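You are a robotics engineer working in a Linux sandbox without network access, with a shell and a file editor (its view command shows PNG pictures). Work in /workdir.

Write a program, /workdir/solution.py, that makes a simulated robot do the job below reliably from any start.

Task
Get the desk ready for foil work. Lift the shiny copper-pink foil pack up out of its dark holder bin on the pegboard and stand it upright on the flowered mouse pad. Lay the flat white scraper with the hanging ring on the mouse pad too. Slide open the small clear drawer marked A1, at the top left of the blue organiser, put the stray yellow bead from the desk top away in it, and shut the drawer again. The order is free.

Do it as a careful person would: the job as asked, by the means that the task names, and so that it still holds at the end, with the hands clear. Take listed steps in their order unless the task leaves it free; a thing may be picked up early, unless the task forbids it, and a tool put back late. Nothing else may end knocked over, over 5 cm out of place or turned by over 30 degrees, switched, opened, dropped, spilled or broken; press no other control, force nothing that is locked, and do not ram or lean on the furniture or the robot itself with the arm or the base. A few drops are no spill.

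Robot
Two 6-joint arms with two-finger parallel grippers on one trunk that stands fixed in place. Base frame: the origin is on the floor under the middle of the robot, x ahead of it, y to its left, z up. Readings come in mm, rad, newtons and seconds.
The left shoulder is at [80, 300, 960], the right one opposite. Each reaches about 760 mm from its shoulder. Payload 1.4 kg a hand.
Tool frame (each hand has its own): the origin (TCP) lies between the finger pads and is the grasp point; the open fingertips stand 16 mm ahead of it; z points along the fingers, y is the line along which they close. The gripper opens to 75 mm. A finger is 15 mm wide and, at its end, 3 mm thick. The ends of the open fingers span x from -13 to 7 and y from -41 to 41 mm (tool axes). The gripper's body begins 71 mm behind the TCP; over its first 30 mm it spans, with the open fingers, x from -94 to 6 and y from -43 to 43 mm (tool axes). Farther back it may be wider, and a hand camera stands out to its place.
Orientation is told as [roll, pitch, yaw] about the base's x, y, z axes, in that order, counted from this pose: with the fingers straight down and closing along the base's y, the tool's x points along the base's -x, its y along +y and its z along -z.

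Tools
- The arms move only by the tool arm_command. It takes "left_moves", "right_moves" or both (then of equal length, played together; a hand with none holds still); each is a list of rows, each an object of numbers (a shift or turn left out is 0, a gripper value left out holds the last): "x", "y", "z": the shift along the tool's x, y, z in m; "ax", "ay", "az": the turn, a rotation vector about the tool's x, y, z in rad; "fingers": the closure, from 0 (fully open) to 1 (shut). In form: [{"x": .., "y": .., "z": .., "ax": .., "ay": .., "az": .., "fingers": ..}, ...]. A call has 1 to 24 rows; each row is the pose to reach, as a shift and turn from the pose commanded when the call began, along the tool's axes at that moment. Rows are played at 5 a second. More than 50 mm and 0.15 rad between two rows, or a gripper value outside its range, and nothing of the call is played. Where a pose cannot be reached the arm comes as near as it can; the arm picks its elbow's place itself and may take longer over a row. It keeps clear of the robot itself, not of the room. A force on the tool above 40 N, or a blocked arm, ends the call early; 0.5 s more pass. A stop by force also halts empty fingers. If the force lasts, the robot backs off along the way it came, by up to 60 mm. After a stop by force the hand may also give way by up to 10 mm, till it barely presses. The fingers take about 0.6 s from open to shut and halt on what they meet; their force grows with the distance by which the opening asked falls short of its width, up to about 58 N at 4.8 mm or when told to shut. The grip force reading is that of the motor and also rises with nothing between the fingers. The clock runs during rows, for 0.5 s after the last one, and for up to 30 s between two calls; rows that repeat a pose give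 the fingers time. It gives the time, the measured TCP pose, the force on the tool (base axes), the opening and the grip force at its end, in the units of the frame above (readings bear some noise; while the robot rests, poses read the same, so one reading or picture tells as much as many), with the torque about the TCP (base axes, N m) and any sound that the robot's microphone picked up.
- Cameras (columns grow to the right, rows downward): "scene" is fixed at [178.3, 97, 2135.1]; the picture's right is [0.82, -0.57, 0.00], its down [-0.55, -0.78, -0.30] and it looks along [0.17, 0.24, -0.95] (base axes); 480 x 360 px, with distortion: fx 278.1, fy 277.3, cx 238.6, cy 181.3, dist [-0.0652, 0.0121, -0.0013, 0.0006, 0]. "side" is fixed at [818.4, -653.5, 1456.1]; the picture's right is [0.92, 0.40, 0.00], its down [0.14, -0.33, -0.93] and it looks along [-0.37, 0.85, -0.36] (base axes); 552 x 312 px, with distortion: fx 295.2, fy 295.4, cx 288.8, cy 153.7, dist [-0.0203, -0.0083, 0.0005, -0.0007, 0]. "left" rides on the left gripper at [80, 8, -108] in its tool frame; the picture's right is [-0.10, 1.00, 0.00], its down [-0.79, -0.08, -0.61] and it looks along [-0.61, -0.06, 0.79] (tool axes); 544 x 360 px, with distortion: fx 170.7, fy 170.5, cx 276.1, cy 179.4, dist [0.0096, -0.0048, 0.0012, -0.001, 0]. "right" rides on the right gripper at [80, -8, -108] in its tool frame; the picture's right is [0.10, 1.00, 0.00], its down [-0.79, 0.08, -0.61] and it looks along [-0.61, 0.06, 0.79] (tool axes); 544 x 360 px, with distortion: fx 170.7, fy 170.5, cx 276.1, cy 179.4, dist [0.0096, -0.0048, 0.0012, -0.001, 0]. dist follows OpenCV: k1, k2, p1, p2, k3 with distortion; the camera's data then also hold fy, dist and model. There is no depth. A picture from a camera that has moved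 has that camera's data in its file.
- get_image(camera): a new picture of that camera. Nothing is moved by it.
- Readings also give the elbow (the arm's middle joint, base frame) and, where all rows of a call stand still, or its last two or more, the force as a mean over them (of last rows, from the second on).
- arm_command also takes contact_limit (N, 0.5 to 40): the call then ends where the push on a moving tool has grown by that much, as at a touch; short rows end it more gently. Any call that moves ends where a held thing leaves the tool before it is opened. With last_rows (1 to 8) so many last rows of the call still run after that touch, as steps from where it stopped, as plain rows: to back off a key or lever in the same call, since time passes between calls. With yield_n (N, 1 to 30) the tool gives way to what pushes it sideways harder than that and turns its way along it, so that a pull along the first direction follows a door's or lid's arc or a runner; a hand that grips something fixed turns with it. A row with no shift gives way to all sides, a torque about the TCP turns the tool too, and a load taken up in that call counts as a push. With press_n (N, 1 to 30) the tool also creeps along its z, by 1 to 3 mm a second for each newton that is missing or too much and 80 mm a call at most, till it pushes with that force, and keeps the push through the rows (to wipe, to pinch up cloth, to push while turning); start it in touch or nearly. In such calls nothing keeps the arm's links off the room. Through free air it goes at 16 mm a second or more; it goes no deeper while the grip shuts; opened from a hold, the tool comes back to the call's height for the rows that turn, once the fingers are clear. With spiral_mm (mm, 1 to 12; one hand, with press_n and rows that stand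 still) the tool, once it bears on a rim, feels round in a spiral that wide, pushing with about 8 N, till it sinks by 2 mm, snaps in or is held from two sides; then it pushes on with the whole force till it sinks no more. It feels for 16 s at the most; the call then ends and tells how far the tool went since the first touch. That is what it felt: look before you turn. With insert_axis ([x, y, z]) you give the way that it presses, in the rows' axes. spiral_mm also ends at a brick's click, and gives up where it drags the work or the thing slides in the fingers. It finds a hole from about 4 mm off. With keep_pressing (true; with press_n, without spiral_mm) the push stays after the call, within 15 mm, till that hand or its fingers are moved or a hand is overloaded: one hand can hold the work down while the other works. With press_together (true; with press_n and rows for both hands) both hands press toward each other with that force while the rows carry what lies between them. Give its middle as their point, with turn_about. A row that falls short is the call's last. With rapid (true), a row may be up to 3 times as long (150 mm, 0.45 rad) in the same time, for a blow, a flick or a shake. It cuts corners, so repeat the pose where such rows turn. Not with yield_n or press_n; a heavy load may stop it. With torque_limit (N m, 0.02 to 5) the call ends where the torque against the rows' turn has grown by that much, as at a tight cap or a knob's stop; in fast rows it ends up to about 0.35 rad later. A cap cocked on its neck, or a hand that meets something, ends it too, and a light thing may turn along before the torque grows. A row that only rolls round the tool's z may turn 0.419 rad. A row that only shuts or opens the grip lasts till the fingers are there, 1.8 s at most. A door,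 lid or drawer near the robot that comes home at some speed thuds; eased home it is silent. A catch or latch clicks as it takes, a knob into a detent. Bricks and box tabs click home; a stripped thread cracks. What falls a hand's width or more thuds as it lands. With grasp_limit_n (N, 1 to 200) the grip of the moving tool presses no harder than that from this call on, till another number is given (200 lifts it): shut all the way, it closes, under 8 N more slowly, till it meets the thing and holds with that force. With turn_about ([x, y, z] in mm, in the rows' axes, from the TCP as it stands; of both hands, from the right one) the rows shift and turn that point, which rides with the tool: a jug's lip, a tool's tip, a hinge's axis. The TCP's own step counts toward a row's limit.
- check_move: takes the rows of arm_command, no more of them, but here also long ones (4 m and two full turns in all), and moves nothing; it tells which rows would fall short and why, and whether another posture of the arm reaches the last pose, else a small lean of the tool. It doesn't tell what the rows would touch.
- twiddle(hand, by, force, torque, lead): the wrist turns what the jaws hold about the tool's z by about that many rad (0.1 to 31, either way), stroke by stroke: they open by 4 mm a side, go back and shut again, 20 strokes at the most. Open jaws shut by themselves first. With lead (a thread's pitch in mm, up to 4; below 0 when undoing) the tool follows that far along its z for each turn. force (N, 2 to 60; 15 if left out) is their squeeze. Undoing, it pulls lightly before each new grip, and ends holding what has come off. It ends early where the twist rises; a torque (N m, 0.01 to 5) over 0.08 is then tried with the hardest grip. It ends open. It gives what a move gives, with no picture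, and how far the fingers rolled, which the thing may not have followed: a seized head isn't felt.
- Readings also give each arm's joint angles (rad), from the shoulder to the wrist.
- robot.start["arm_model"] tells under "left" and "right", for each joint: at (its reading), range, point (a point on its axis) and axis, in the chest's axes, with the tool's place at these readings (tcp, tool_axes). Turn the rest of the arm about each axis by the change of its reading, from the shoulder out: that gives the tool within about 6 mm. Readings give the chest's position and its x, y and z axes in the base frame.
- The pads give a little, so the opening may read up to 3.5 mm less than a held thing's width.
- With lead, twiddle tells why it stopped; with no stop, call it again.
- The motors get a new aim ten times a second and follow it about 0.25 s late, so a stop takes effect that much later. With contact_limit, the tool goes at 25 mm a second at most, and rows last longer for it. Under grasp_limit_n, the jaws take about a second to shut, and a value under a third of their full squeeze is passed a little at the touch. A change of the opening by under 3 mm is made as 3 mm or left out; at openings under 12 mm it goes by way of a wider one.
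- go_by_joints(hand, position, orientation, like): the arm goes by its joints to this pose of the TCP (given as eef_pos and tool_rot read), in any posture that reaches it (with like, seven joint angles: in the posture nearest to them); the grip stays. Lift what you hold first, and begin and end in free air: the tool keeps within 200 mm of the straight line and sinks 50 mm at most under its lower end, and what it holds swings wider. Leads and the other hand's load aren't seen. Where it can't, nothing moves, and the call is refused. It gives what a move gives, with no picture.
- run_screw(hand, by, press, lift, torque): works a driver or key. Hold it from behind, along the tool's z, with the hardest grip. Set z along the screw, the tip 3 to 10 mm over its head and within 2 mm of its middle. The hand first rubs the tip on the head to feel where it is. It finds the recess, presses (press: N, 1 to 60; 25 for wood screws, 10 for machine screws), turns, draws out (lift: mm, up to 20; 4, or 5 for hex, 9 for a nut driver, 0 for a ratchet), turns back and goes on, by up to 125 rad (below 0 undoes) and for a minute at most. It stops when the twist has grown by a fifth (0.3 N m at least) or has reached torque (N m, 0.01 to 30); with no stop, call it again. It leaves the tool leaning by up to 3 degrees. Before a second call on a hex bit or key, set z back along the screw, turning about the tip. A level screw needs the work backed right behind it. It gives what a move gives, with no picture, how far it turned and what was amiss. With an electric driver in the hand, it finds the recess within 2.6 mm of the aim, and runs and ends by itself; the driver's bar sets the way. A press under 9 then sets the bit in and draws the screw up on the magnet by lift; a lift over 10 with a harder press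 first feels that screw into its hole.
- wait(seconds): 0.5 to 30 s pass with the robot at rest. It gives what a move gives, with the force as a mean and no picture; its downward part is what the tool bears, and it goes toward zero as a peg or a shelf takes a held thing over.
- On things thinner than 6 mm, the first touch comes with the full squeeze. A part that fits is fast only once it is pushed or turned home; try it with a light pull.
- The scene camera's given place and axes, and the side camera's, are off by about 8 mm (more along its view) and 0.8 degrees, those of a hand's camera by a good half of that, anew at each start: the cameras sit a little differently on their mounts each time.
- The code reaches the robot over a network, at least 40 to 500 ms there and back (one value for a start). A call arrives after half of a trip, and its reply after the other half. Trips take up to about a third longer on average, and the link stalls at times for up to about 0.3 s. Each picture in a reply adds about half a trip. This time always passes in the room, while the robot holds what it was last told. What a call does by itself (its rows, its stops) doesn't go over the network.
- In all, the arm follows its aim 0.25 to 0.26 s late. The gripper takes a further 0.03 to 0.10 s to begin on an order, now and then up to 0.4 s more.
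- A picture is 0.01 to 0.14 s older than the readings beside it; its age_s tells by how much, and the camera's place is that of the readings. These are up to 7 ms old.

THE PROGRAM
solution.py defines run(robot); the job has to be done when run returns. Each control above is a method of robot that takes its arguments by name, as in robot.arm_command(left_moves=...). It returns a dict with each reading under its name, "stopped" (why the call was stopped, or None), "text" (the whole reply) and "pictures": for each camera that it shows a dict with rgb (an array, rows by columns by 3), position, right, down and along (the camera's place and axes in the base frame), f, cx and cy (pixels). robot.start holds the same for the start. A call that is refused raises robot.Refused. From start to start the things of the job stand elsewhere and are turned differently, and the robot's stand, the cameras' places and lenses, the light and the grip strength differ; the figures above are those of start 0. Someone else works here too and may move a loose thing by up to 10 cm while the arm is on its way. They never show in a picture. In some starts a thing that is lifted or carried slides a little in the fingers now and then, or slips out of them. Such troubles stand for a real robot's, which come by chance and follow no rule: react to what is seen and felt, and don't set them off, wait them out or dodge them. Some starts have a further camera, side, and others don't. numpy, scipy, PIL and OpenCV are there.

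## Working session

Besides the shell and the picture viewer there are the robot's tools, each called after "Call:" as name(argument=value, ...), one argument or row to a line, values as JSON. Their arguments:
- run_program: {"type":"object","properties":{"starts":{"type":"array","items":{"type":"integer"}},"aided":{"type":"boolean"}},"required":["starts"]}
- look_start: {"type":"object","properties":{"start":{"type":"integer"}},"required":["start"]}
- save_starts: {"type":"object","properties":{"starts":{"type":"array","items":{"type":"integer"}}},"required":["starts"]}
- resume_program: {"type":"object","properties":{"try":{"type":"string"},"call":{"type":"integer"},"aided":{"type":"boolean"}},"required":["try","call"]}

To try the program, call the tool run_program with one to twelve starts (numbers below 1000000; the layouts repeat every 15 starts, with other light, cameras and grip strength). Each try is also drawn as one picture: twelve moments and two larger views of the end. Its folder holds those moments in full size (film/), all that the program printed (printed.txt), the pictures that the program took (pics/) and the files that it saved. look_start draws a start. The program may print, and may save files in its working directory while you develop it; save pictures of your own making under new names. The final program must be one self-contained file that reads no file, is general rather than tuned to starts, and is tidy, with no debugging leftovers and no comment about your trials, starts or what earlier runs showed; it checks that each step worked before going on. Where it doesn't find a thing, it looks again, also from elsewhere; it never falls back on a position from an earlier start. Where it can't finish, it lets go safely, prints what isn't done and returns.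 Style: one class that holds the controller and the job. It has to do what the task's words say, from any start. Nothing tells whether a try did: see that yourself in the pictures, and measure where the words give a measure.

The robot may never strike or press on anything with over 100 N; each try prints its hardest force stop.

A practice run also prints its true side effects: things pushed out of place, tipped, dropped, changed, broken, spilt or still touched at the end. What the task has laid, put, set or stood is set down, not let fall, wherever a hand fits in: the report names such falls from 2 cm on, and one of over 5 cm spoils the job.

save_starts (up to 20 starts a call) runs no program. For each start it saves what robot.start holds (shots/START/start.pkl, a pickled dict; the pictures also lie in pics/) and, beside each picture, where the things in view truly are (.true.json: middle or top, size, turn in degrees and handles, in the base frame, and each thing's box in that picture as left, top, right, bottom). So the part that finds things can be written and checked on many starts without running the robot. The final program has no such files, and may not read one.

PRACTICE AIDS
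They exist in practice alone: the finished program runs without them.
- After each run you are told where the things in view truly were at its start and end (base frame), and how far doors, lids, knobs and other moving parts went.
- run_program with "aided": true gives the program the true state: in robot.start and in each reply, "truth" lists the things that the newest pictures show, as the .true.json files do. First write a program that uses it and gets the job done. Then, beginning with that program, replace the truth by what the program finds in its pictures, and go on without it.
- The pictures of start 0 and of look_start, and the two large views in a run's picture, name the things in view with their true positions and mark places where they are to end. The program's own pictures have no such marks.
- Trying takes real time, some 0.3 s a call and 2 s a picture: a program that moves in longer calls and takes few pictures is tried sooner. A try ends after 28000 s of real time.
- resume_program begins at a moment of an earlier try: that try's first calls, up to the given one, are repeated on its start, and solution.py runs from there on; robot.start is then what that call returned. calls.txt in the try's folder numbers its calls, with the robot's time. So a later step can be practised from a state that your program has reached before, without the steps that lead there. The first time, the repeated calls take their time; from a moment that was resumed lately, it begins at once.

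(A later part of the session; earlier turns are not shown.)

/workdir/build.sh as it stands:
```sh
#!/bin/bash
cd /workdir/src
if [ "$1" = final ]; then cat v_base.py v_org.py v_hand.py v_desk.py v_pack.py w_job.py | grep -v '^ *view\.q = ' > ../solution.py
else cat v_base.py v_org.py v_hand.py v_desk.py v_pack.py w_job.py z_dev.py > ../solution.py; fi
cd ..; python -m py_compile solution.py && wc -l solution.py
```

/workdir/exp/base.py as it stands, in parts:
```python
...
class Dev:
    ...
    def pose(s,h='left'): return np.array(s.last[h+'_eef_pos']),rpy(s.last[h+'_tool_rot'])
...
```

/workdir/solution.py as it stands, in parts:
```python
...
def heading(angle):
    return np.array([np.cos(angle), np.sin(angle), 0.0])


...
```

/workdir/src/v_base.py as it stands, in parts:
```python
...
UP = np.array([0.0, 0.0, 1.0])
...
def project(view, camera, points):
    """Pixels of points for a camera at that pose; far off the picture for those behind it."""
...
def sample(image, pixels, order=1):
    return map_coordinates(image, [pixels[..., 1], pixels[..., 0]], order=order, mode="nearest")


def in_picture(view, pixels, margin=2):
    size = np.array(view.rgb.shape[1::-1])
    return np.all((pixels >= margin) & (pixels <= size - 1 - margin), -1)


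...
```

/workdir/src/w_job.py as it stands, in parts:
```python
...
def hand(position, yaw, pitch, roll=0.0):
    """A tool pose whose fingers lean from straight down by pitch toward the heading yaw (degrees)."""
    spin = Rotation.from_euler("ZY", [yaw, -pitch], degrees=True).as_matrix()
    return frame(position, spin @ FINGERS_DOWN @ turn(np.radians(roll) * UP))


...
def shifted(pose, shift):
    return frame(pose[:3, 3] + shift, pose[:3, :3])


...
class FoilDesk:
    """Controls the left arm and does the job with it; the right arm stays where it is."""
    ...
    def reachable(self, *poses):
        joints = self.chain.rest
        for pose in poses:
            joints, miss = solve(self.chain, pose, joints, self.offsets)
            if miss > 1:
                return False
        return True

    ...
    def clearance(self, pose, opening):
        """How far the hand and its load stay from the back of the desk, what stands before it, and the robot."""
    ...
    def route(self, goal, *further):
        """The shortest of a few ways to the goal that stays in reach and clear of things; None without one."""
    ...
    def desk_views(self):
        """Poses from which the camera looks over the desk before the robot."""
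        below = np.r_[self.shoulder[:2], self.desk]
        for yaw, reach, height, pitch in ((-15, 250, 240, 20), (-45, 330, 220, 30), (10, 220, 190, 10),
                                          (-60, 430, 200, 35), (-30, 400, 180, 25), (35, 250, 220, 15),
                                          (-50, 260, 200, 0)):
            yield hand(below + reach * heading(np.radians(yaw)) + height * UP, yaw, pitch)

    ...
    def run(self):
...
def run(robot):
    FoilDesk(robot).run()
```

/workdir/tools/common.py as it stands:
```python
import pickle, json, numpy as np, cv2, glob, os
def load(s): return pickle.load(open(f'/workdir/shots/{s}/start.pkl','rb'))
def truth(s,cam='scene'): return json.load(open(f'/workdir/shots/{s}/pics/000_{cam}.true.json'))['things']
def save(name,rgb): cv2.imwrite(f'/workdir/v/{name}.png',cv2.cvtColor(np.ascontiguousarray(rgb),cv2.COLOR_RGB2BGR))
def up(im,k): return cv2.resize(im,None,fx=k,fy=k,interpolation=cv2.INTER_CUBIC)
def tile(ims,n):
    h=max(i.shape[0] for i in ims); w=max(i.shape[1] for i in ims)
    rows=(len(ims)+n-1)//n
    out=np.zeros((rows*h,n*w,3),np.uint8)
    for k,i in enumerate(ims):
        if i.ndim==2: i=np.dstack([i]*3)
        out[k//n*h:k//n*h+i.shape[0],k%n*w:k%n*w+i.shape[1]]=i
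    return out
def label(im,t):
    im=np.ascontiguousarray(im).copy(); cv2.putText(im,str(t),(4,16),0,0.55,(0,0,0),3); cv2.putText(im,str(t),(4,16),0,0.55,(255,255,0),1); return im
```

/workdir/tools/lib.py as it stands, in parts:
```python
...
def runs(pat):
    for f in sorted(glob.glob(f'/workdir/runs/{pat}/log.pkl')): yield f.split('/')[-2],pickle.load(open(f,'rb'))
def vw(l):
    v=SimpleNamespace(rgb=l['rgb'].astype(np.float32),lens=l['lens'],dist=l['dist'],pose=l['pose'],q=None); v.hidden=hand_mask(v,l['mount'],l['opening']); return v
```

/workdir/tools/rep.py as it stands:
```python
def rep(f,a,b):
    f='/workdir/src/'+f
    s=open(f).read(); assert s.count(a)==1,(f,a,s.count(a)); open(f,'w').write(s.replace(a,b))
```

```bash
cd /workdir; cat src/v_desk.py; cat src/z_dev.py; cat exp/e8.py; cat tools/sheet.py; ls runs | tail -12
```

```text
PAD = np.array([125.0, 95.0])
PAD_THICKNESS = 3.0
BEAD_RADIUS, BEAD_HEIGHT = 10.5, 17.0
SCRAPER_HALF, SCRAPER_WIDTH, RING_PLACE, RING_RADIUS = 58.0, 17.0, -43.0, 15.0


def hand_mask(view, mount, opening):
    """True where the hand's own body or fingers fill the picture."""
    finger = np.vstack([FINGER, [(7, 66, -64), (-40, 68, -71), (-50, 38.6, -40)]]) - [0, (75 - opening) / 2, 0]
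    body = np.array([(x, y, z) for x in (6, -94) for y in (-48, 48) for z in (-66, -100)], float)
    mask = np.zeros(view.rgb.shape[:2], np.uint8)
    for part in (finger, finger * [1, -1, 1], np.vstack([body, body * [1, 1, 0] - [0, 0, 125]])):
        pixels = project(view, mount, part)
        cv2.fillConvexPoly(mask, cv2.convexHull(pixels[pixels[:, 0] > -500].round().astype(np.int32)), 1)
    return cv2.dilate(mask, np.ones((7, 7))) > 0


def balanced(view):
    """The picture with its colour cast taken out, judged by its light, greyish parts."""
    pixels = view.rgb[::4, ::4].reshape(-1, 3)
    top = pixels.max(1)
    grey = pixels[(np.ptp(pixels, axis=1) < 0.2 * top) & (top > 90) & (top < 245)]
    cast = np.median(grey / grey.mean(1, keepdims=True), 0) if len(grey) > 200 else np.ones(3)
    return (view.rgb / cast).astype(np.float32)


def plan_view(view, image, centre, half, step, height):
    """The image redrawn as seen from above on a level plane, what of it was in sight, and the places."""
    ticks = np.arange(-half, half + step / 2, step)
    x, y = np.meshgrid(centre[0] + ticks, centre[1] + ticks)
    places = np.dstack([x, y, np.full_like(x, height)])
    pixels = project(view, view.pose, places).astype(np.float32)
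    sight = places - view.pose[:3, 3]
    seen = in_picture(view, pixels) & (-sight[..., 2] > 0.18 * np.linalg.norm(sight, axis=2))
    seen &= cv2.remap(view.hidden.astype(np.uint8), pixels, None, cv2.INTER_NEAREST) == 0
    return cv2.remap(image, pixels, None, cv2.INTER_LINEAR), seen, places


def find_pad(view, centre, desk):
    """The mouse pad's pose (x along its length), if enough of its outline is in sight."""
    step = 4.0
    rgb, seen, places = plan_view(view, balanced(view), centre, 440, step, desk + PAD_THICKNESS)
    red, green, blue = np.moveaxis(rgb, 2, 0)
    tint = (np.maximum(red, blue) - green) / (green + 30)
    coloured = (tint > 0.075) & (red > 0.8 * green) & (rgb.max(2) > 35) & seen
    bare = (np.ptp(rgb, axis=2) < 0.06 * (green + 30)) & (green > 60) & seen
    inside, outside = coloured - 1.5 * bare, 1.0 * bare - coloured
    grid = np.dstack(np.meshgrid(*[np.arange(-45, 46) * step] * 2))

    def score(angle):
        beyond = np.max(np.abs(grid @ turn(angle * UP)[:2, :2]) - PAD, 2)
        within = np.clip(0.5 - beyond / step, 0, 1) * np.where(beyond > -16, 1, 0.3)
        border = np.clip(0.5 + beyond / step, 0, 1) * (beyond < 16)
        total = cv2.filter2D(inside, -1, within, borderType=cv2.BORDER_CONSTANT)
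        total += cv2.filter2D(outside, -1, border, borderType=cv2.BORDER_CONSTANT)
        return total.max(), np.unravel_index(total.argmax(), total.shape), angle

    rough = max(map(score, np.arange(0, np.pi, np.pi / 36)), key=lambda s: s[0])[2]
    _, spot, angle = max(map(score, rough + np.linspace(-0.06, 0.06, 9)), key=lambda s: s[0])
    pose = level_frame(places[spot], angle)
    ticks = np.linspace(-0.9, 0.9, 14)
    shares = []
    for axis, sign in np.ndindex(2, 2):
        side = np.zeros((len(ticks), 3))
        side[:, 1 - axis] = ticks * PAD[1 - axis]
        agree = np.ones(len(ticks), bool)
        for shift, kind in ((-9, coloured), (9, seen & ~coloured)):
            side[:, axis] = (2 * sign - 1) * (PAD[axis] + shift)
            agree &= sample(kind.astype(np.float32), (carry(pose, side) - places[0, 0])[:, :2] / step) > 0.5
        shares.append(agree.mean())
    shares = np.reshape(shares, (2, 2))
    enough = shares.max(1).min() > 0.4 and np.sum(shares > 0.25) >= 3 and shares.mean() > 0.45
    view.q = shares.ravel().round(2).tolist()
    return pose if enough else None


def yellow_blobs(view):
    """Of each yellow patch its direction, its radii as angles, whether a finger cuts it, and how even its shade is."""
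    rgb = cv2.GaussianBlur(balanced(view), (0, 0), 0.6)
    red, green, blue = np.moveaxis(rgb, 2, 0)
    yellow = (green - blue > 0.36 * green + 6) & (green > 0.68 * red) & (green < 1.03 * red)
    blobs = []
    for outline in outlines(yellow, 14):
        hull = cv2.convexHull(outline)
        mask = cv2.fillConvexPoly(np.zeros(yellow.shape, np.uint8), hull, 1) > 0
        pixels = np.argwhere(mask)[:, ::-1]
        if not in_picture(view, pixels, 1).all():
            continue
        way = rays(view, view.pose, pixels)
        weight = (way @ view.pose[:3, 2]) ** 3
        middle = unit(weight @ way)
        spread = np.sqrt(np.linalg.eigvalsh(np.cov((way - middle).T, aweights=weight))[1:])
        shades = red[mask]
        blobs.append(SimpleNamespace(
            way=middle, radii=2 * spread, cut=view.hidden[mask].any(),
            even=np.percentile(shades, 10) / np.percentile(shades, 90)))
    return blobs


def find_bead(view, level):
    """Where the bead's middle is, if it lies on that level; the pad's flat yellow flower hearts don't count."""
    found = []
    for blob in yellow_blobs(view):
        if blob.way[2] > -0.2 or blob.even > 0.85:
            continue
        reach = (level + BEAD_HEIGHT / 2 - view.pose[2, 3]) / blob.way[2]
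        sizes = blob.radii * reach / BEAD_RADIUS
        if reach < (250 if blob.cut else 600) and sizes[0] > 0.65 and 0.77 < sizes[1] < 1.2:
            found.append((abs(sizes[1] - 0.92) + blob.even, view.pose[:3, 3] + reach * blob.way))
    return min(found, key=lambda f: f[0])[1] if found else None


def band_pass(image, seen):
    weight = seen.astype(np.float32)
    fine, wide = (cv2.GaussianBlur(image * weight, (0, 0), s) / (cv2.GaussianBlur(weight, (0, 0), s) + 1e-4)
                  for s in (1.0, 5.0))
    return (fine - wide) * weight


def scraper_pattern():
    """Places on and around the scraper, from the ring's middle, and how light each looks beside its neighbours."""
    x, y = np.meshgrid(np.arange(-40.0, 126), np.arange(-40.0, 41))
    radius = np.hypot(x, y)
    bar = np.maximum(np.abs(y) - SCRAPER_WIDTH / 2, np.maximum(RING_RADIUS + 1 - x, x - SCRAPER_HALF + RING_PLACE))
    beyond = np.minimum(bar, radius - RING_RADIUS + 0.5)
    image = np.clip(0.5 - beyond, 0, 1) - 1.6 * np.clip(9 - radius, 0, 1)
    pattern = band_pass(cv2.GaussianBlur(image.astype(np.float32), (0, 0), 0.8), beyond < 99)
    keep = (beyond < 8) & (x % 2 == 0) & (y % 2 == 0)
    return np.column_stack([x[keep], y[keep]]), pattern[keep]


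def find_scraper(view, centre, half, level):
    """The scraper's pose (x from the ring to the blade's end), if it lies on that level."""
    rgb, seen, places = plan_view(view, balanced(view), centre, half, 1.0, level + 5)
    light = np.log(rgb.min(2) + 20)
    image = np.clip(band_pass(light, seen), -0.25, 0.25)
    smooth = cv2.GaussianBlur(light, (0, 0), 1.5)
    rim = [np.roll(smooth, (round(12 * np.sin(a)), round(12 * np.cos(a))), (0, 1)) for a in np.arange(8) * np.pi / 4]
    ring = (np.sort(rim, 0)[1] - cv2.GaussianBlur(light, (0, 0), 3)) * seen
    peaks = np.argwhere((ring == cv2.dilate(ring, np.ones((15, 15)))) & (ring > 0.02))
    peaks = peaks[np.argsort(-ring[tuple(peaks.T)])[:25]]
    spots, pattern = scraper_pattern()
    on_bar = spots[:, 0] > RING_RADIUS + 3

    def placed(x):
        return x[:2] + spots @ np.array([[np.cos(x[2]), np.sin(x[2])], [-np.sin(x[2]), np.cos(x[2])]])

    def likeness(x):
        values = sample(image, placed(x))
        ring_part, bar_part = (values[k] @ pattern[k] / (np.linalg.norm(values[k]) * np.linalg.norm(pattern[k]) + 0.3)
                               for k in (~on_bar, on_bar))
        return min(ring_part, bar_part) * 0.4 + 0.2 * ring_part + 0.4 * bar_part

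    starts = [max((np.array([c, r, a]) for a in np.arange(0, 2 * np.pi, 0.07)), key=likeness) for r, c in peaks]
    best, found = 0.5, None
    for start in sorted(starts, key=likeness)[-3:]:
        fit = polish(lambda x: -likeness(x), start, (2, 2, 0.04))
        body = placed(fit.x)[on_bar & (np.abs(spots[:, 1]) < 5) & (pattern > 0)]
        colour = np.array([np.median(sample(rgb[..., k], body)) for k in range(3)])
        if -fit.fun > best and colour.min() > max(70, 0.85 * colour.max()):
            best, found = -fit.fun, fit.x
    view.q = round(best, 2)
    if found is None:
        return None
    middle = places[0, 0] + [found[0], found[1], -1] - RING_PLACE * heading(found[2])
    return level_frame(middle, found[2])


import pickle, traceback, inspect
np.set_printoptions(precision=1, suppress=True, linewidth=250)


def where():
    names = [f.function + ':' + str(f.lineno) for f in inspect.stack()[2:10] if f.function not in ('run', '<module>', 'play', 'look', 'go', 'settle', 'feel', 'fingers', 'travel', 'attempt', 'tried', 'wrapped') and 'solution' in f.filename]
    return '<'.join(names[:2])


class Spy:
    def __init__(s, robot):
        s.r = robot; s.start = robot.start; s.last = robot.start; s.pic = None; s.truth = None; s.n = 0; s.say = None
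    def __getattr__(s, k):
        return getattr(s.r, k)
    def arm_command(s, **k):
        s.n += 1; s.last = s.r.arm_command(**k); return s.last
    def go_by_joints(s, **k):
        s.n += 1; s.last = s.r.go_by_joints(**k); s.say(f'#{s.n} by joints', np.array(k['position']), s.last['left_eef_pos'], s.last['clock']); return s.last
    def check_move(s, **k):
        s.n += 1; r = s.r.check_move(**k)
        if 'every row' not in r['text']: s.say(f'#{s.n} check_move', r['text'][:200].replace('\n', ' '))
        return r
    def get_image(s, **k):
        s.n += 1; r = s.r.get_image(**k); s.truth = r.get('truth'); return r


class Dev(FoilDesk):
    def __init__(s, robot):
        s.log = []; s.out = open('trace.txt', 'w'); s.quiet = False; s.steps = []
        super().__init__(Spy(robot)); s.robot.say = s.say
    def say(s, *a):
        print(*a, file=s.out, flush=True)
    def play(s, aims, opening=None, **o):
        ok = False
        try:
            super().play(aims, opening, **o); ok = True
        finally:
            r = s.robot.last; s.steps.append((s.tool[:3, 3], difference(s.aim, s.reading)[:3]))
            extra = [l[:120] for l in r['text'].split('\n') if 'sound' in l or 'heard' in l or 'out of reach' in l]
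            if not s.quiet or not ok or extra:
                s.say(f"#{s.robot.n} t{r['clock']:.0f}", where(), 'at', s.tool[:3, 3], np.round(angles_of(s.tool)), 'lag', difference(s.reading, s.aim)[:3], 'F', r['left_contact_force'], 'w', r['left_width'], r['left_grip_force'], '' if ok else 'STOP ' + (r['stopped'] or '')[:160], extra or '')
    def settle(s, goal, *a, **k):
        n = s.robot.n; s.quiet = True
        try: super().settle(goal, *a, **k)
        finally: s.quiet = False
        r = s.robot.last
        s.say(f"#{s.robot.n} t{r['clock']:.0f}", where(), 'settle', s.robot.n - n, 'err', difference(s.tool, goal)[:3], 'lead', difference(s.aim, s.reading)[:3], 'F', r['left_contact_force'], 'w', r['left_width'])
    def feel(s, goal, way, *a, **k):
        s.quiet = True; s.steps = []
        try: ok = super().feel(goal, way, *a, **k)
        finally: s.quiet = False
        r = s.robot.last
        s.say(f"#{s.robot.n} t{r['clock']:.0f}", where(), 'FEEL', round(ok, 1), 'err', difference(s.tool, goal)[:3], 'lead', difference(s.aim, s.reading)[:3], 'F', r['left_contact_force'], 'gap/lead', ' '.join(f'{(goal[:3, 3] - p) @ way:.1f}/{l @ way:.0f}' for p, l in s.steps))
        return ok
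    def inspect_drawer(s):
        v = super().inspect_drawer(); s.say('   DRAWER', s.drawer_out, 'mark', s.shut_mark, 'q', v.q); return v
    def tried(s, step):
        def wrapped():
            try: step()
            except Exception as e:
                s.say('TROUBLE', step.__name__, repr(e), '' if isinstance(e, RuntimeError) else traceback.format_exc()); raise
        wrapped.__name__ = step.__name__
        return super().tried(wrapped)
    def look(s):
        v = super().look()
        s.log.append(dict(tag=where(), rgb=v.rgb.astype(np.uint8), lens=v.lens, dist=v.dist, pose=v.pose, tool=s.tool, mount=s.mount, opening=s.opening, truth=s.robot.truth, joints=s.joints, n=s.robot.n,
                          state={k: x for k, x in s.__dict__.items() if k in ('organiser', 'desk', 'pad', 'bead', 'scraper', 'pack', 'drawer_out', 'offsets', 'load')}))
        s.say(f'#{s.robot.n} LOOK', len(s.log) - 1, where())
        return v


_swing = pack_swing
def pack_swing(view, *a):
    r = _swing(view, *a); print('swing', view.q, file=open('extra.txt', 'a')); return r


def run(robot):
    d = Dev(robot)
    try:
        d.run()
    except Exception:
        d.say(traceback.format_exc()); print(traceback.format_exc()[-500:])
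    pickle.dump(d.log, open('log.pkl', 'wb'))


def relocate(d, name, target):
    "Puts a thing at an awkward spot, so that the job can be practised from there."
    if name == 'bead':
        d.pick('bead', d.locate('bead', d.see_bead, d.bead), d.see_bead, d.bead_grasp, 2 * BEAD_RADIUS, BEAD, 2.5)
        p = np.r_[target, d.desk + 9]
        base = angles_of(d.load.taken)[1]
        for pitch, swing in [(a, s) for a in (base, 0, -15, -28) for s in (0, 25, 50, -25, -50, 75)]:
            pose = hand(np.zeros(3), d.radial(p) + swing, pitch); pose = shifted(pose, p - carry(pose, d.load.pose[:3, 3]))
            if d.clearance(pose, 47) > 10 and d.route(shifted(pose, 55 * UP), shifted(pose, -15 * UP)) is not None: break
    else:
        s = d.locate('scraper', d.see_scraper, d.scraper)
        def choose(t, o):
            gs = [d.at_desk(carry(t, (-2, 0, 0)), yaw_of(t[:3, 0]) + a, pitch) for pitch in (20, 10, 5, 0, 30, 45) for a in (0, 180)]
            def ok(g):
                e = shifted(g, np.r_[np.array(target) - t[:2, 3], 0])
                return d.clearance(e, o) > 8 and d.route(shifted(e, 55 * UP), shifted(e, -10 * UP)) is not None
            return d.free_grasp((g for g in gs if ok(g)), o, [])
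        d.pick('scraper', s, d.see_scraper, choose, SCRAPER_GRIP, SCRAPER, 0)
        now = d.load.taken @ d.load.pose
        pose = shifted(d.load.taken, np.r_[np.array(target) - now[:2, 3], 0])
    d.set_down(pose); d.go(shifted(d.tool, 60 * UP), step=12.0)


def run(robot):
    d = Dev(robot)
    try:
        d.calibrate(); d.survey()
        b = d.bead[:2, 3]; s = d.scraper[:2, 3]
        plans = {(249, 71): [('bead', (205, 125)), ('scraper', (290, 255))],
                 (354, 99): [('bead', (395, 150))],
                 (461, 52): [('bead', (545, 85)), ('scraper', (570, 240))],
                 (371, 91): [('bead', (450, 50))],
                 (303, 199): [('bead', (225, 240)), ('scraper', (440, 385))]}
        key = min(plans, key=lambda k: np.linalg.norm(b - k))
        for name, target in plans[key]:
            relocate(d, name, target); d.say('RELOCATED', name, target)
        d.bead = d.scraper = None; d.withdraw(); d.look()
        print('relocated', [(t['name'], t.get('centre')) for t in d.robot.truth if t['name'] in ('chunky bead', 'scraper')])
        d.sightings = []; d.run()
    except Exception:
        d.say(traceback.format_exc()); print(traceback.format_exc()[-500:])
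    pickle.dump(d.log, open('log.pkl', 'wb'))
"usage: sheet.py RUN idx,idx,... [x0,y0,x1,y1] [scale] [cols]"
from common import *
import sys
L=pickle.load(open(glob.glob(f'/workdir/runs/{sys.argv[1]}*/log.pkl')[0],'rb'))
if len(sys.argv)<3:
    print(' | '.join(f"{k} {l['tag'].split('<')[0]}" for k,l in enumerate(L))); sys.exit()
idx=[int(i) for i in sys.argv[2].split(',')]
x0,y0,x1,y1=[int(i) for i in sys.argv[3].split(',')] if len(sys.argv)>3 else (0,0,544,360)
k=float(sys.argv[4]) if len(sys.argv)>4 else 1
save('a',tile([label(up(L[i]['rgb'][y0:y1,x0:x1][::-1,::-1],k),f"{i} {L[i]['tag'].split('<')[0]}") for i in idx],int(sys.argv[5]) if len(sys.argv)>5 else 4))
017_start8
018_start203
018_start205
018_start208
018_start209
019_start0
019_start1
019_start12
019_start5
019_start8
020_start1
020_start8
```

```bash
cd /workdir/tools; python sheet.py 020_start8; cat ../runs/020_start8/printed.txt | head -20; grep -n "RELOC\|TROUBLE\|check_move" ../runs/020_start8/trace.txt | cut -c1-220 | head -20
```

```text
0 take_view:1057 | 1 take_view:1057 | 2 take_view:1057 | 3 take_view:1057 | 4 take_view:1057 | 5 take_view:1057 | 6 take_view:1057 | 7 take_view:1057 | 8 take_view:1057 | 9 take_view:1057 | 10 survey:1143 | 11 search:1105 | 12 hover:1173 | 13 pick:1189 | 14 search:1105 | 15 hover:1173 | 16 pick:1189 | 17  | 18 take_view:1057 | 19 take_view:1057 | 20 take_view:1057 | 21 take_view:1057 | 22 take_view:1057 | 23 take_view:1057 | 24 take_view:1057 | 25 take_view:1057 | 26 survey:1143 | 27 inspect_drawer:1242 | 28 take_tab:1254 | 29 take_tab:1257 | 30 inspect_drawer:1242 | 31 inspect_drawer:1242 | 32 search:1105 | 33 search:1105 | 34 search:1105 | 35 search:1105 | 36 search:1105 | 37 search:1105 | 38 inspect_drawer:1242 | 39 search:1105 | 40 search:1105 | 41 search:1105 |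 42 search:1105 | 43 search:1105 | 44 search:1105 | 45 inspect_drawer:1242 | 46 search:1105 | 47 search:1105 | 48 search:1105 | 49 search:1105 | 50 search:1105 | 51 search:1105 | 52 inspect_drawer:1242 | 53 search:1105 | 54 search:1105 | 55 search:1105 | 56 search:1105 | 57 search:1105 | 58 search:1105 | 59 inspect_drawer:1242 | 60 search:1105 | 61 search:1105 | 62 search:1105 | 63 search:1105 | 64 search:1105 | 65 search:1105 | 66 inspect_drawer:1242 | 67 take_tab:1254 | 68 take_tab:1257 | 69 inspect_drawer:1242 | 70 search:1105 | 71 search:1105 | 72 hover:1173 | 73 pick:1189 | 74 search:1105 | 75 search:1105 | 76 search:1105 | 77 search:1105 | 78 search:1105 | 79 take_shelved_pack:1398 | 80 take_shelved_pack:1398 | 81 take_shelved_pack:1398 | 82 take_shelved_pack:1414 | 83 stand_pack:1483 | 84 search:1105 | 85 search:1105 | 86 search:1105
relocated [('scraper', [295.0, 252.0, 739.0]), ('chunky bead', [211.0, 121.0, 743.0])]
put_bead_in_drawer: the bead isn't in sight
put_bead_in_drawer: the bead isn't in sight
put_bead_in_drawer: the bead isn't in sight
put_bead_in_drawer: the bead isn't in sight
put_bead_in_drawer: the bead isn't in sight
Not done: the bead in drawer A1.
48:RELOCATED bead (205, 125)
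68:RELOCATED scraper (290, 255)
122:TROUBLE put_bead_in_drawer RuntimeError("the bead isn't in sight") 
140:TROUBLE put_bead_in_drawer RuntimeError("the bead isn't in sight") 
158:TROUBLE put_bead_in_drawer RuntimeError("the bead isn't in sight") 
176:TROUBLE put_bead_in_drawer RuntimeError("the bead isn't in sight") 
194:TROUBLE put_bead_in_drawer RuntimeError("the bead isn't in sight") 
```

```bash
cd /workdir/tools; python sheet.py 020_start8 32,33,34,35,36,37 0,0,544,360 1 3; cat j1.py
```

```text
from lib import *
L=dict(runs('018_start209'))['018_start209']
for k in range(8,23):
    l=L[k]; v=vw(l); desk=l['state']['desk']
    if desk is None: continue
    out=[]
    for b in yellow_blobs(v):
        if b.way[2]>-0.2: continue
        reach=(desk+8.5-v.pose[2,3])/b.way[2]
        s=b.radii*reach/BEAD_RADIUS
        if reach<750 and s[1]<1.6 and s[0]>0.4: out.append(f"{(v.pose[:3,3]+reach*b.way)[:2].round()} s{s[0]:.2f},{s[1]:.2f} ev{b.even:.2f} r{reach:.0f}{' cut' if b.cut else ''}")
    print(k,l['tag'][:12],find_bead(v,desk),' | '.join(out))
```

View /workdir/v/a.png

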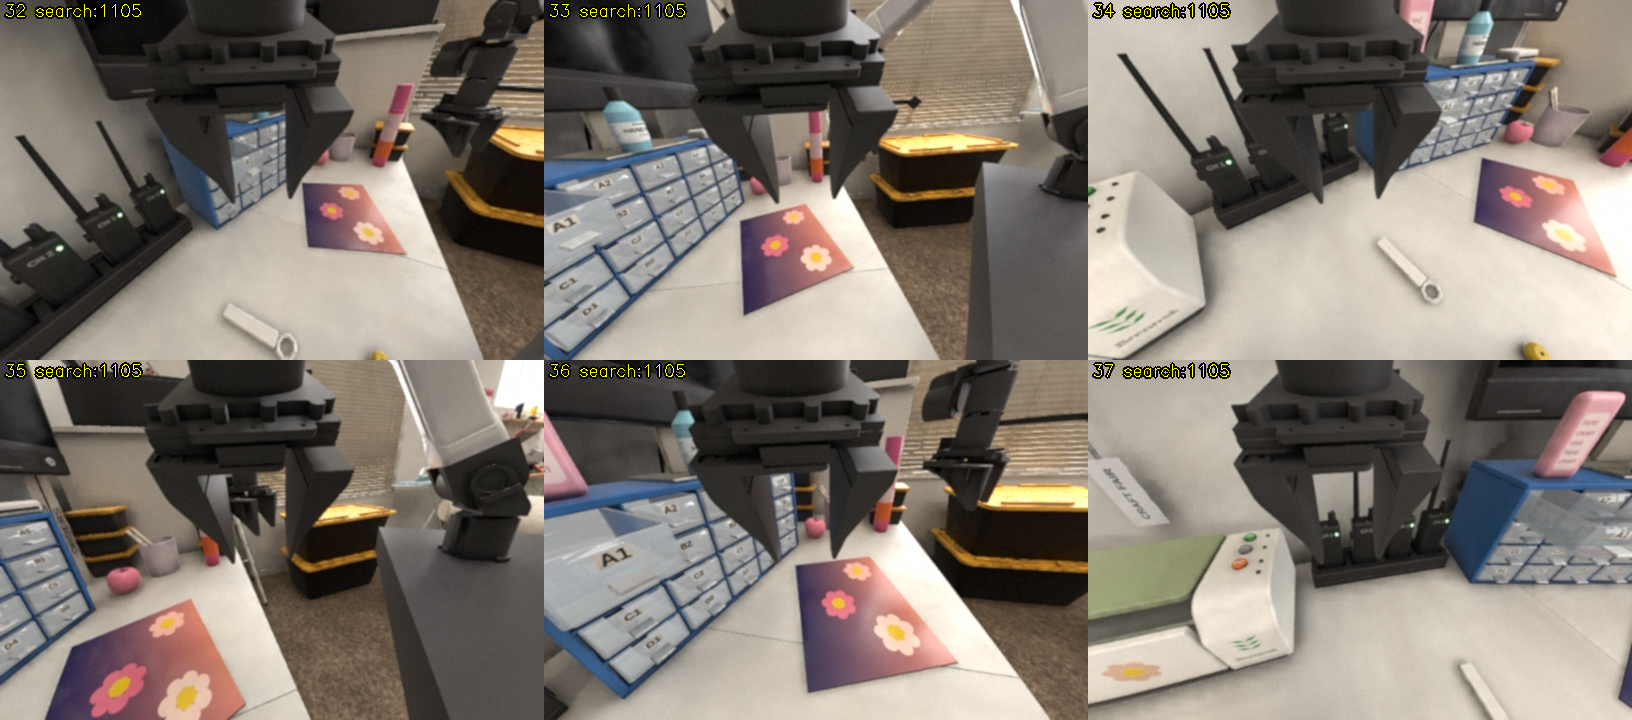

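```bash
cd /workdir; ./build.sh; cd tools; cat lib.py common.py | head -60; sed -n 1,106p ../src/v_base.py
```

```text
1615 solution.py
import sys; sys.path.insert(0,'/workdir/tools')
from common import *
import time
for f in sorted(glob.glob('/workdir/src/v_*.py'),key=lambda f:(not f.endswith('v_base.py'),f)): exec(compile(open(f).read(),f,'exec'))
np.set_printoptions(precision=1,suppress=True,linewidth=170)
def logs(pat): 
    for f in sorted(glob.glob(f'/workdir/runs/{pat}/log.pkl')): yield int(f.split('start')[1].split('/')[0]),pickle.load(open(f,'rb'))
def th(T,n): 
    r=[t for t in T if t['name']==n]; return r[0] if r else None
def hd(a): return np.array([np.cos(np.radians(a)),np.sin(np.radians(a)),0])
from kin import rpy,Arm,tool
def nominal(d,h='left'):
    v=make_view(d['pictures'][h]); return inverse(frame(d[h+'_eef_pos'],rpy(d[h+'_tool_rot'])))@v.pose
def calibrated(s,L,only=None,verbose=False):
    "sets l['v'], l['cam'] (calibrated pose), l['tool']"
    d=load(s); nom=nominal(d); ch=make_chain(d['arm_model']['left'],np.array(d['chest position']))
    tips=[[],[]];sight=[]
    for l in L:
        v=l['v']=make_view(l['pic'])
        l['q']=solve(ch,v.pose@inverse(nom),np.array(l['read']['left_joint angles'])[JOINTS])[0]
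        c=find_organiser(v) if only is None or l['tag'] in only else None
        l['c']=c
        if c is not None: sight.append((l['q'],c))
    m=fit_mount([l['v'] for l in L if l['read']['left_width']>74.5],nom)
    off,O=fit_offsets(ch,m,sight)
    if verbose: print(s,'mount',m[:3,3]-nom[:3,3],'off',np.degrees(off),'O',O[:3,3],np.degrees(np.arctan2(O[1,0],O[0,0])).round(1),'handle err',carry(O,[37.75,-12,-32])-th(truth(s),'bead organiser drawer')['handles'][0])
    for l in L: l['tool']=forward(ch,l['q']+off); l['cam']=l['tool']@m
    return off,O,m
exec(compile(open('/workdir/src/w_job.py').read(),'w_job.py','exec'))
def runs(pat):
    for f in sorted(glob.glob(f'/workdir/runs/{pat}/log.pkl')): yield f.split('/')[-2],pickle.load(open(f,'rb'))
def vw(l):
    v=SimpleNamespace(rgb=l['rgb'].astype(np.float32),lens=l['lens'],dist=l['dist'],pose=l['pose'],q=None); v.hidden=hand_mask(v,l['mount'],l['opening']); return v
import pickle, json, numpy as np, cv2, glob, os
def load(s): return pickle.load(open(f'/workdir/shots/{s}/start.pkl','rb'))
def truth(s,cam='scene'): return json.load(open(f'/workdir/shots/{s}/pics/000_{cam}.true.json'))['things']
def save(name,rgb): cv2.imwrite(f'/workdir/v/{name}.png',cv2.cvtColor(np.ascontiguousarray(rgb),cv2.COLOR_RGB2BGR))
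def up(im,k): return cv2.resize(im,None,fx=k,fy=k,interpolation=cv2.INTER_CUBIC)
def tile(ims,n):
    h=max(i.shape[0] for i in ims); w=max(i.shape[1] for i in ims)
    rows=(len(ims)+n-1)//n
    out=np.zeros((rows*h,n*w,3),np.uint8)
    for k,i in enumerate(ims):
        if i.ndim==2: i=np.dstack([i]*3)
        out[k//n*h:k//n*h+i.shape[0],k%n*w:k%n*w+i.shape[1]]=i
    return out
def label(im,t):
    im=np.ascontiguousarray(im).copy(); cv2.putText(im,str(t),(4,16),0,0.55,(0,0,0),3); cv2.putText(im,str(t),(4,16),0,0.55,(255,255,0),1); return im
"""Gets the desk ready for foil work, with the left arm and its hand camera.

The bead goes into drawer A1, which is shut again; the scraper is laid and the foil pack stood on the mouse pad.
Poses are 4 x 4 matrices in the base frame, in millimetres.
"""
import itertools
from types import SimpleNamespace

import cv2
import numpy as np
from scipy.ndimage import map_coordinates
from scipy.optimize import least_squares, minimize
from scipy.spatial.transform import Rotation

UP = np.array([0.0, 0.0, 1.0])


def unit(v):
    return v / np.linalg.norm(v, axis=-1, keepdims=True)


def turn(vector):
    return Rotation.from_rotvec(vector).as_matrix()


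def turn_of(matrix):
    return Rotation.from_matrix(matrix).as_rotvec()


def frame(position, axes):
    pose = np.eye(4)
    pose[:3, :3], pose[:3, 3] = axes, position
    return pose


def inverse(pose):
    return frame(-pose[:3, :3].T @ pose[:3, 3], pose[:3, :3].T)


def carry(pose, points):
    return np.asarray(points, float) @ pose[:3, :3].T + pose[:3, 3]


def nudged(pose, change):
    """The pose shifted by change[:3] and turned on the spot by change[3:]."""
    return frame(pose[:3, 3] + change[:3], turn(change[3:]) @ pose[:3, :3])


def polish(cost, start, steps):
    simplex = start + np.vstack([np.zeros(len(steps)), np.diag(steps)])
    return minimize(cost, start, method="Nelder-Mead", options={"initial_simplex": simplex, "xatol": 0.02})


def make_view(picture):
    axes = np.column_stack([picture["right"], picture["down"], picture["along"]])
    lens = np.array([[picture["f"], 0, picture["cx"]],
                     [0, picture.get("fy", picture["f"]), picture["cy"]], [0, 0, 1]])
    return SimpleNamespace(
        rgb=np.asarray(picture["rgb"], np.float32), lens=lens,
        dist=np.asarray(picture.get("dist", np.zeros(5)), float),
        pose=frame(picture["position"], Rotation.from_matrix(axes).as_matrix()))


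def project(view, camera, points):
    """Pixels of points for a camera at that pose; far off the picture for those behind it."""
    local = carry(inverse(camera), points)
    depth = np.maximum(local[..., 2], 1e-3)
    x, y = np.clip(local[..., 0] / depth, -3, 3), np.clip(local[..., 1] / depth, -3, 3)
    k1, k2, p1, p2, k3 = view.dist
    r2 = x * x + y * y
    gain = 1 + r2 * (k1 + r2 * (k2 + r2 * k3))
    u = x * gain + 2 * p1 * x * y + p2 * (r2 + 2 * x * x)
    v = y * gain + 2 * p2 * x * y + p1 * (r2 + 2 * y * y)
    pixels = np.stack([u, v], -1) * view.lens[[0, 1], [0, 1]] + view.lens[:2, 2]
    return np.where(((r2 < 4.6) & (local[..., 2] > 5))[..., None], pixels, -1000 + 100 * np.stack([x, y], -1))


def rays(view, camera, pixels):
    flat = cv2.undistortPoints(np.asarray(pixels, float).reshape(-1, 1, 2), view.lens, view.dist)[:, 0]
    return unit(np.column_stack([flat, np.ones(len(flat))])) @ camera[:3, :3].T


def on_level(view, camera, pixels, height):
    way = rays(view, camera, pixels)
    return camera[:3, 3] + way * ((height - camera[2, 3]) / np.minimum(way[:, 2:], -1e-3))


def sample(image, pixels, order=1):
    return map_coordinates(image, [pixels[..., 1], pixels[..., 0]], order=order, mode="nearest")


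def in_picture(view, pixels, margin=2):
    size = np.array(view.rgb.shape[1::-1])
    return np.all((pixels >= margin) & (pixels <= size - 1 - margin), -1)


def outlines(mask, least):
    found = cv2.findContours(mask.astype(np.uint8), cv2.RETR_CCOMP, cv2.CHAIN_APPROX_NONE)
    return [c for c, links in zip(found[0], found[1][0] if found[0] else [])
            if links[3] < 0 and cv2.contourArea(c) >= least]


def normals(view, camera, points, tangents):
    pixels = project(view, camera, points)
    along = unit(project(view, camera, points + tangents) - pixels + 1e-9)
    return pixels, along[:, ::-1] * [1, -1]
```

```bash
cd /workdir/tools; cat > k1.py <<'E'
from lib import *
class Fake:
    def __init__(s,n): s.start=load(n)
    def check_move(s,**k): return {'text':'every row is in reach'}
def offline(run,k,n=None):
    L=dict(runs(run))[run]; l=L[k]
    d=FoilDesk(Fake(int(run.split('start')[1])%15 if n is None else n))
    d.__dict__.update(l['state']); d.mount=l['mount']; d.joints=l['joints']; d.opening=75.
    return d,l
if __name__=='__main__':
    d,l=offline('020_start8',32); v=vw(l)
    print(d.shoulder,d.desk,d.drawer_out,d.organiser[:3,3])
    xs,ys=np.arange(130,680,25),np.arange(480,-260,-30)
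    P=np.array([[(x,y,d.desk+8) for x in xs] for y in ys],float)
    def cover(pose):
        cam=pose@d.mount; px=project(v,cam,P); ok=in_picture(v,px,14)
        ok&=sample(v.hidden.astype(float),px,0)<.5
        s=P-cam[:3,3]; r=np.linalg.norm(s,axis=2); return ok&(r<520)&(-s[...,2]/r>.3)
    tot=np.zeros(P.shape[:2],int)
    for p in d.desk_views():
        ok=d.reachable(p); c=d.clearance(p,75); print(p[:3,3],ok,round(c),d.route(p) is not None)
        if ok and c>0: tot+=cover(p)
    print('    ',' '.join(f'{x//10:2d}' for x in xs))
    for y,r in zip(ys,tot): print(f'{y:4d}',' '.join(f'{a:2d}' if a else ' .' for a in r))
    need=(tot==0)&(P[...,0]<330)&(P[...,0]>150)&(P[...,1]<400)&(P[...,1]>-100)
    out=[]
    for x in (220,250,280,310,340):
      for y in (100,150,200,250,300):
        for h in (150,190,230):
          for yaw in (-100,-80,-60,-40,-20,0,20,40):
            for pitch in (-25,-15,0,15):
                p=hand(np.array([x,y,d.desk+h]),yaw,pitch)
                n=(cover(p)&need).sum()
                if n>0.6*need.sum() and d.clearance(p,75)>25 and d.reachable(p,shifted(p,20*UP)): out.append((n,x,y,h,yaw,pitch,round(d.clearance(p,75))))
    print(need.sum()); [print(o) for o in sorted(out,reverse=True)[:25]]
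E
python k1.py
```

```text
[ 60. 300. 919.] 733.7452385727216 87.5 [507.7 285.7 940.1]
[301.5 235.3 973.7] True 34 True
[293.3  66.7 953.7] True 86 True
[276.7 338.2 923.7] True 18 True
[275.  -72.4 933.7] True 93 True
[406.4 100.  913.7] True 38 True
[264.8 443.4 953.7] True 18 True
[227.1 100.8 933.7] True 61 True
     13 15 18 20 23 25 28 30 33 35 38 40 43 45 48 50 53 55 58 60 63 65
 480  .  .  1  2  2  2  2  2  2  3  3  3  3  2  1  1  1  1  .  .  .  .
 450  .  .  .  2  2  2  2  2  2  3  3  3  2  2  2  2  2  2  2  .  .  .
 420  .  .  .  1  2  2  2  2  3  3  3  2  2  2  3  3  3  3  3  1  .  .
 390  .  .  .  1  2  2  2  2  3  3  3  3  3  3  3  3  3  3  3  1  .  1
 360  .  .  .  1  1  2  2  2  3  3  3  4  4  4  4  3  3  4  4  2  1  1
 330  .  .  .  1  1  1  2  3  3  3  4  4  4  4  4  4  5  5  4  3  1  1
 300  .  .  .  1  1  1  2  3  4  4  4  4  3  3  3  4  4  4  4  2  1  1
 270  .  .  .  1  1  1  3  4  4  4  4  4  4  3  4  4  5  5  5  3  2  1
 240  .  .  .  1  2  2  3  3  4  4  4  4  4  4  5  5  5  5  3  2  2  1
 210  .  .  .  2  2  3  3  3  4  4  4  4  4  5  6  6  6  5  4  3  2  1
 180  .  1  1  1  2  3  3  3  3  4  4  4  6  6  6  6  6  5  5  3  2  1
 150  1  1  1  1  3  3  3  3  3  4  4  6  6  6  6  6  6  5  5  2  2  2
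 120  1  1  1  1  3  3  3  3  3  4  5  6  6  6  6  6  5  5  4  2  2  1
  90  1  1  1  2  3  3  3  3  4  5  5  5  5  5  5  5  4  3  3  2  2  1
  60  1  1  1  2  3  3  4  4  4  4  4  4  5  5  5  5  4  3  3  2  2  1
  30  1  1  2  2  3  4  4  4  5  4  4  4  4  4  4  5  4  3  3  3  3  1
   0  1  1  2  3  3  4  4  5  5  5  4  4  4  5  5  4  3  3  3  3  2  2
 -30  1  2  3  3  2  2  4  5  5  5  6  5  5  4  4  3  3  3  3  3  2  2
 -60  2  3  3  3  2  3  3  5  6  6  6  5  5  4  3  3  3  3  3  2  2  2
 -90  2  3  3  3  3  4  4  4  5  5  5  5  4  4  3  3  3  3  2  2  2  2
-120  2  2  4  4  4  4  4  4  5  5  4  4  4  4  4  3  3  3  1  1  1  1
-150  3  3  4  4  4  3  3  3  3  4  4  4  4  4  3  3  3  2  1  1  1  .
-180  3  3  3  3  3  3  3  3  3  3  4  4  3  3  3  2  2  2  2  1  .  .
-210  3  3  3  3  3  3  3  3  3  3  3  3  3  3  2  2  2  2  2  1  .  .
-240  3  3  3  3  3  3  3  3  3  3  3  3  2  2  2  2  2  1  1  .  .  .
14
(np.int64(14), 340, 300, 230, -60, -15, 25)
(np.int64(14), 340, 300, 230, -80, 0, 37)
(np.int64(14), 340, 300, 230, -80, -15, 55)
(np.int64(14), 340, 300, 230, -80, -25, 51)
(np.int64(14), 340, 300, 230, -100, 0, 31)
(np.int64(14), 340, 300, 190, -80, 0, 37)
(np.int64(14), 340, 300, 190, -80, -15, 35)
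(np.int64(14), 340, 300, 190, -80, -25, 26)
(np.int64(14), 340, 300, 190, -100, 0, 31)
(np.int64(14), 340, 300, 150, -100, 0, 31)
(np.int64(14), 340, 250, 230, -80, -15, 37)
(np.int64(14), 340, 250, 230, -80, -25, 36)
(np.int64(14), 340, 250, 230, -100, 0, 38)
(np.int64(14), 340, 250, 230, -100, -15, 38)
(np.int64(14), 340, 250, 230, -100, -25, 38)
(np.int64(14), 340, 250, 190, -80, -15, 27)
(np.int64(14), 340, 250, 190, -80, -25, 27)
(np.int64(14), 340, 250, 190, -100, 0, 30)
(np.int64(14), 340, 250, 190, -100, -15, 30)
(np.int64(14), 340, 250, 190, -100, -25, 30)
(np.int64(14), 340, 250, 150, -80, -15, 27)
(np.int64(14), 340, 200, 230, -100, -15, 47)
(np.int64(14), 340, 200, 230, -100, -25, 46)
(np.int64(14), 340, 200, 190, -80, -25, 40)
(np.int64(14), 340, 200, 190, -100, -15, 46)
```

```bash
cd /workdir/tools; grep check_move ../runs/020_start8/trace.txt | cut -c1-220| head -3; python - <<'E'
from rep import rep
rep('w_job.py','''        for yaw, reach, height, pitch in ((-15, 250, 240, 20), (-45, 330, 220, 30), (10, 220, 190, 10),
                                          (-60, 430, 200, 35), (-30, 400, 180, 25), (35, 250, 220, 15),
                                          (-50, 260, 200, 0)):
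            yield hand(below + reach * heading(np.radians(yaw)) + height * UP, yaw, pitch)''','''        for place, yaw, pitch in (((242, -65, 240), -15, 20), ((233, -233, 220), -45, 30), ((270, 0, 220), -80, 0),
                                  ((217, 38, 190), 10, 10), ((215, -372, 200), -60, 35), ((346, -200, 180), -30, 25),
                                  ((205, 143, 220), 35, 15), ((250, -90, 220), -95, -10)):
            yield hand(below + place, yaw, pitch)''')
E
python k1.py | head -36; cd ..; ./build.sh; cat exp/e8.py >> solution.py
```

```text
[ 60. 300. 919.] 733.7452385727216 87.5 [507.7 285.7 940.1]
[302.  235.  973.7] True 34 True
[293.   67.  953.7] True 85 True
[330.  300.  953.7] True 46 True
[277.  338.  923.7] True 19 True
[275.  -72.  933.7] True 93 True
[406.  100.  913.7] True 39 True
[265.  443.  953.7] True 18 True
[310.  210.  953.7] True 69 True
     13 15 18 20 23 25 28 30 33 35 38 40 43 45 48 50 53 55 58 60 63 65
 480  .  .  1  2  2  2  2  2  2  3  3  3  3  2  1  1  1  1  .  .  .  .
 450  .  .  .  2  2  2  2  2  2  3  3  3  2  2  2  2  2  2  2  .  .  .
 420  .  .  .  1  2  2  2  2  3  3  4  3  3  3  4  4  4  4  4  2  1  1
 390  2  2  2  3  3  3  3  3  4  4  4  4  4  4  4  4  4  4  4  2  1  2
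 360  2  2  2  3  3  4  4  4  5  5  4  4  4  4  4  4  4  5  5  3  2  2
 330  2  2  2  3  3  3  4  5  5  5  5  5  5  5  5  5  6  5  5  4  2  2
 300  2  2  2  3  3  3  4  5  5  5  5  5  4  4  4  5  5  5  5  4  3  3
 270  2  2  2  3  3  3  4  5  5  5  5  5  5  4  5  5  6  6  6  5  4  3
 240  2  2  2  3  3  3  4  4  5  5  5  5  5  5  6  6  6  6  4  4  4  3
 210  2  2  2  3  3  4  4  4  5  5  5  5  5  7  7  7  7  6  5  5  4  3
 180  2  2  2  2  3  4  3  4  4  5  5  4  6  7  7  7  7  6  6  5  4  3
 150  2  2  2  2  3  3  3  4  4  5  5  7  6  6  6  7  7  6  6  4  4  3
 120  2  2  2  1  2  3  3  4  4  4  5  7  6  6  6  6  6  6  5  4  4  2
  90  2  1  1  2  2  3  3  4  5  5  5  5  5  5  5  5  4  4  4  4  3  2
  60  1  1  1  1  2  3  4  5  6  5  5  5  4  5  5  5  4  3  3  3  3  2
  30  1  1  1  1  2  4  4  4  6  5  5  5  5  5  5  6  5  4  4  4  4  1
   0  .  .  1  2  3  4  4  5  6  5  5  5  5  5  6  5  4  4  4  4  2  2
 -30  .  1  2  2  3  3  4  5  6  4  5  5  5  4  4  4  4  4  4  3  2  2
 -60  1  2  2  2  3  4  4  5  6  5  5  4  4  4  3  3  4  3  3  2  2  2
 -90  1  2  2  2  5  5  5  5  5  4  4  4  3  3  3  3  3  3  2  2  2  2
-120  1  1  3  3  4  4  4  4  5  4  3  3  3  3  3  3  3  3  1  1  1  1
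-150  2  2  3  3  4  3  3  3  3  3  3  3  3  3  3  3  3  2  1  1  1  .
-180  2  2  2  2  3  3  3  3  3  3  3  3  3  3  3  2  2  2  2  1  .  .
-210  2  2  2  2  3  3  3  3  3  3  3  3  3  3  2  2  2  2  2  .  .  .
-240  2  2  2  2  3  3  3  3  3  3  3  3  2  2  2  2  2  1  1  .  .  .
1
1615 solution.py
```

Call:
run_program(
  starts=[8],
  aided=true,
)

```text
start 8: the program ran to its end; ended at 573 s after 489 calls; force stops 0; side effects: none; picture: runs/021_start8/film.png
truly, at the start (base frame, mm): foil flake pack middle [320.0, 658.0, 1244.0], turned -45.0 degrees; mouse pad middle [460.0, -26.0, 736.0], turned 154.0 degrees; scraper middle [362.0, 220.0, 739.0], turned -45.0 degrees; bead organiser drawer middle [589.0, 283.0, 907.0], slid to 0.0 (shut 0.0, open 101.0); chunky bead middle [249.0, 71.0, 743.0], turned 7.0 degrees; spray glue can middle [615.0, -325.0, 870.0], turned -45.0 degrees; two-way radio volume knob middle [444.0, 499.0, 883.0], turned to 0.0 degrees (shut 0.0, open 120.0); two-way radio middle [484.0, 453.0, 872.0], turned -49.0 degrees; two-way radio middle [533.0, 396.0, 872.0], turned -49.0 degrees; two-way radio middle [435.0, 509.0, 872.0], turned -49.0 degrees; two-way radio talk button middle [417.0, 530.0, 837.0], slid to -0.0 (shut 0.0, open 3.0); two-way radio volume knob middle [395.0, 556.0, 883.0], turned to 0.0 degrees (shut 0.0, open 120.0); radio charger middle [460.0, 481.0, 757.0], turned -49.0 degrees; hand cream tube middle [554.0, 260.0, 1000.0], turned -61.0 degrees; bead organiser drawer middle [589.0, 283.0, 858.0], slid to 0.0 (shut 0.0, open 101.0); sealed snap tub middle [661.0, -400.0, 834.0], turned -48.0 degrees
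truly, at the end (base frame, mm): foil flake pack middle [382.0, -11.0, 803.0], turned -135.0 degrees; mouse pad middle [460.0, -26.0, 736.0], turned 154.0 degrees; scraper middle [479.0, 12.0, 742.0], turned -117.0 degrees; bead organiser drawer middle [590.0, 283.0, 907.0], slid to 0.0 (shut 0.0, open 101.0); spray glue can middle [615.0, -325.0, 870.0], turned -45.0 degrees; hand cream tube middle [554.0, 260.0, 1000.0], turned -61.0 degrees; sealed snap tub middle [661.0, -400.0, 834.0], turned -48.0 degrees; bead tube middle [570.0, 280.0, 857.0], turned 30.0 degrees; sealed snap tub middle [661.0, -400.0, 768.0], turned -43.0 degrees; bead tube middle [608.0, 213.0, 907.0], turned 28.0 degrees; bead organiser drawer middle [590.0, 283.0, 858.0], slid to 0.0 (shut 0.0, open 101.0); bead tube middle [570.0, 280.0, 808.0], turned 30.0 degrees; two-way radio middle [533.0, 396.0, 872.0], turned -49.0 degrees; bead tube middle [607.0, 213.0, 857.0], turned 30.0 degrees; two-way radio middle [484.0, 453.0, 872.0], turned -49.0 degrees; bead organiser drawer middle [627.0, 216.0, 907.0], slid to 0.0 (shut 0.0, open 101.0)
truly, parts that move: bead organiser drawer slides from 0 (shut) to 101 (open) mm: 0 at the start, 0 to 87.2 on the way, 0 at the end; two-way radio volume knob turns from 0 (shut) to 120 (open) degrees: 0 at the start, 0 to 0 on the way, 0 at the end; two-way radio talk button slides from 0 (shut) to 3 (open) mm: -0 at the start, -0 to -0 on the way, -0 at the end; two-way radio volume knob turns from 0 (shut) to 120 (open) degrees: 0 at the start, 0 to 0 on the way, 0 at the end; two-way radio volume knob turns from 0 (shut) to 120 (open) degrees: 0 at the start, 0 to 0 on the way, 0 at the end; two-way radio volume knob turns from 0 (shut) to 120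 (open) degrees: 0 at the start, 0 to 0 on the way, 0 at the end; two-way radio volume knob turns from 0 (shut) to 120 (open) degrees: 0 at the start, 0 to 0 on the way, 0 at the end; vinyl plotter go button slides from 0 (shut) to 3 (open) mm: -0 at the start, -0 to -0 on the way, -0 at the end
relocated [('scraper', [295.0, 253.0, 739.0]), ('chunky bead', [208.0, 124.0, 743.0])]
put_bead_in_drawer: the bead isn't in sight
put_bead_in_drawer: the bead isn't in sight
put_bead_in_drawer: the bead isn't in sight
put_bead_in_drawer: the bead isn't in sight
put_bead_in_drawer: the bead isn't in sight
Not done: the bead in drawer A1.
```

```bash
cd /workdir/tools; python sheet.py 021_start8 | cut -c400-900; python sheet.py 021_start8 32,33,34,35,38,39 0,0,544,360 1 3; sed -e "s/018_start209/021_start8/g; s/range(8,23)/range(32,41)/" j1.py > j2.py; python j2.py
```

```text
ew:1057 | 23 take_view:1057 | 24 take_view:1057 | 25 take_view:1057 | 26 take_view:1057 | 27 take_view:1057 | 28 take_view:1057 | 29 take_view:1057 | 30 survey:1143 | 31 inspect_drawer:1242 | 32 take_tab:1254 | 33 take_tab:1257 | 34 inspect_drawer:1242 | 35 inspect_drawer:1242 | 36 search:1105 | 37 search:1105 | 38 search:1105 | 39 search:1105 | 40 search:1105 | 41 search:1105 | 42 search:1105 | 43 search:1105 | 44 inspect_drawer:1242 | 45 search:1105 | 46 search:1105 | 47 search:1105 | 48 search
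32 take_tab:125 None 
33 take_tab:125 None 
34 inspect_draw None 
35 inspect_draw None 
36 search:1105< None [451.  10.] s0.59,0.92 ev0.98 r473 | [362. -19.] s0.59,0.88 ev0.99 r450
37 search:1105< None [500. -94.] s0.62,0.78 ev0.98 r470 | [457.   1.] s0.70,1.04 ev0.97 r398 | [368. -27.] s0.77,0.96 ev0.99 r363
38 search:1105< None [203. 137.] s0.65,0.73 ev0.64 r417
39 search:1105< None [482. -75.] s0.51,0.87 ev0.98 r571 | [443.  16.] s0.58,0.95 ev0.97 r489
40 search:1105< None [504. -99.] s0.68,1.00 ev0.98 r402 | [461.  -3.] s0.78,1.05 ev0.97 r346 | [371. -31.] s0.92,1.02 ev0.97 r294
```

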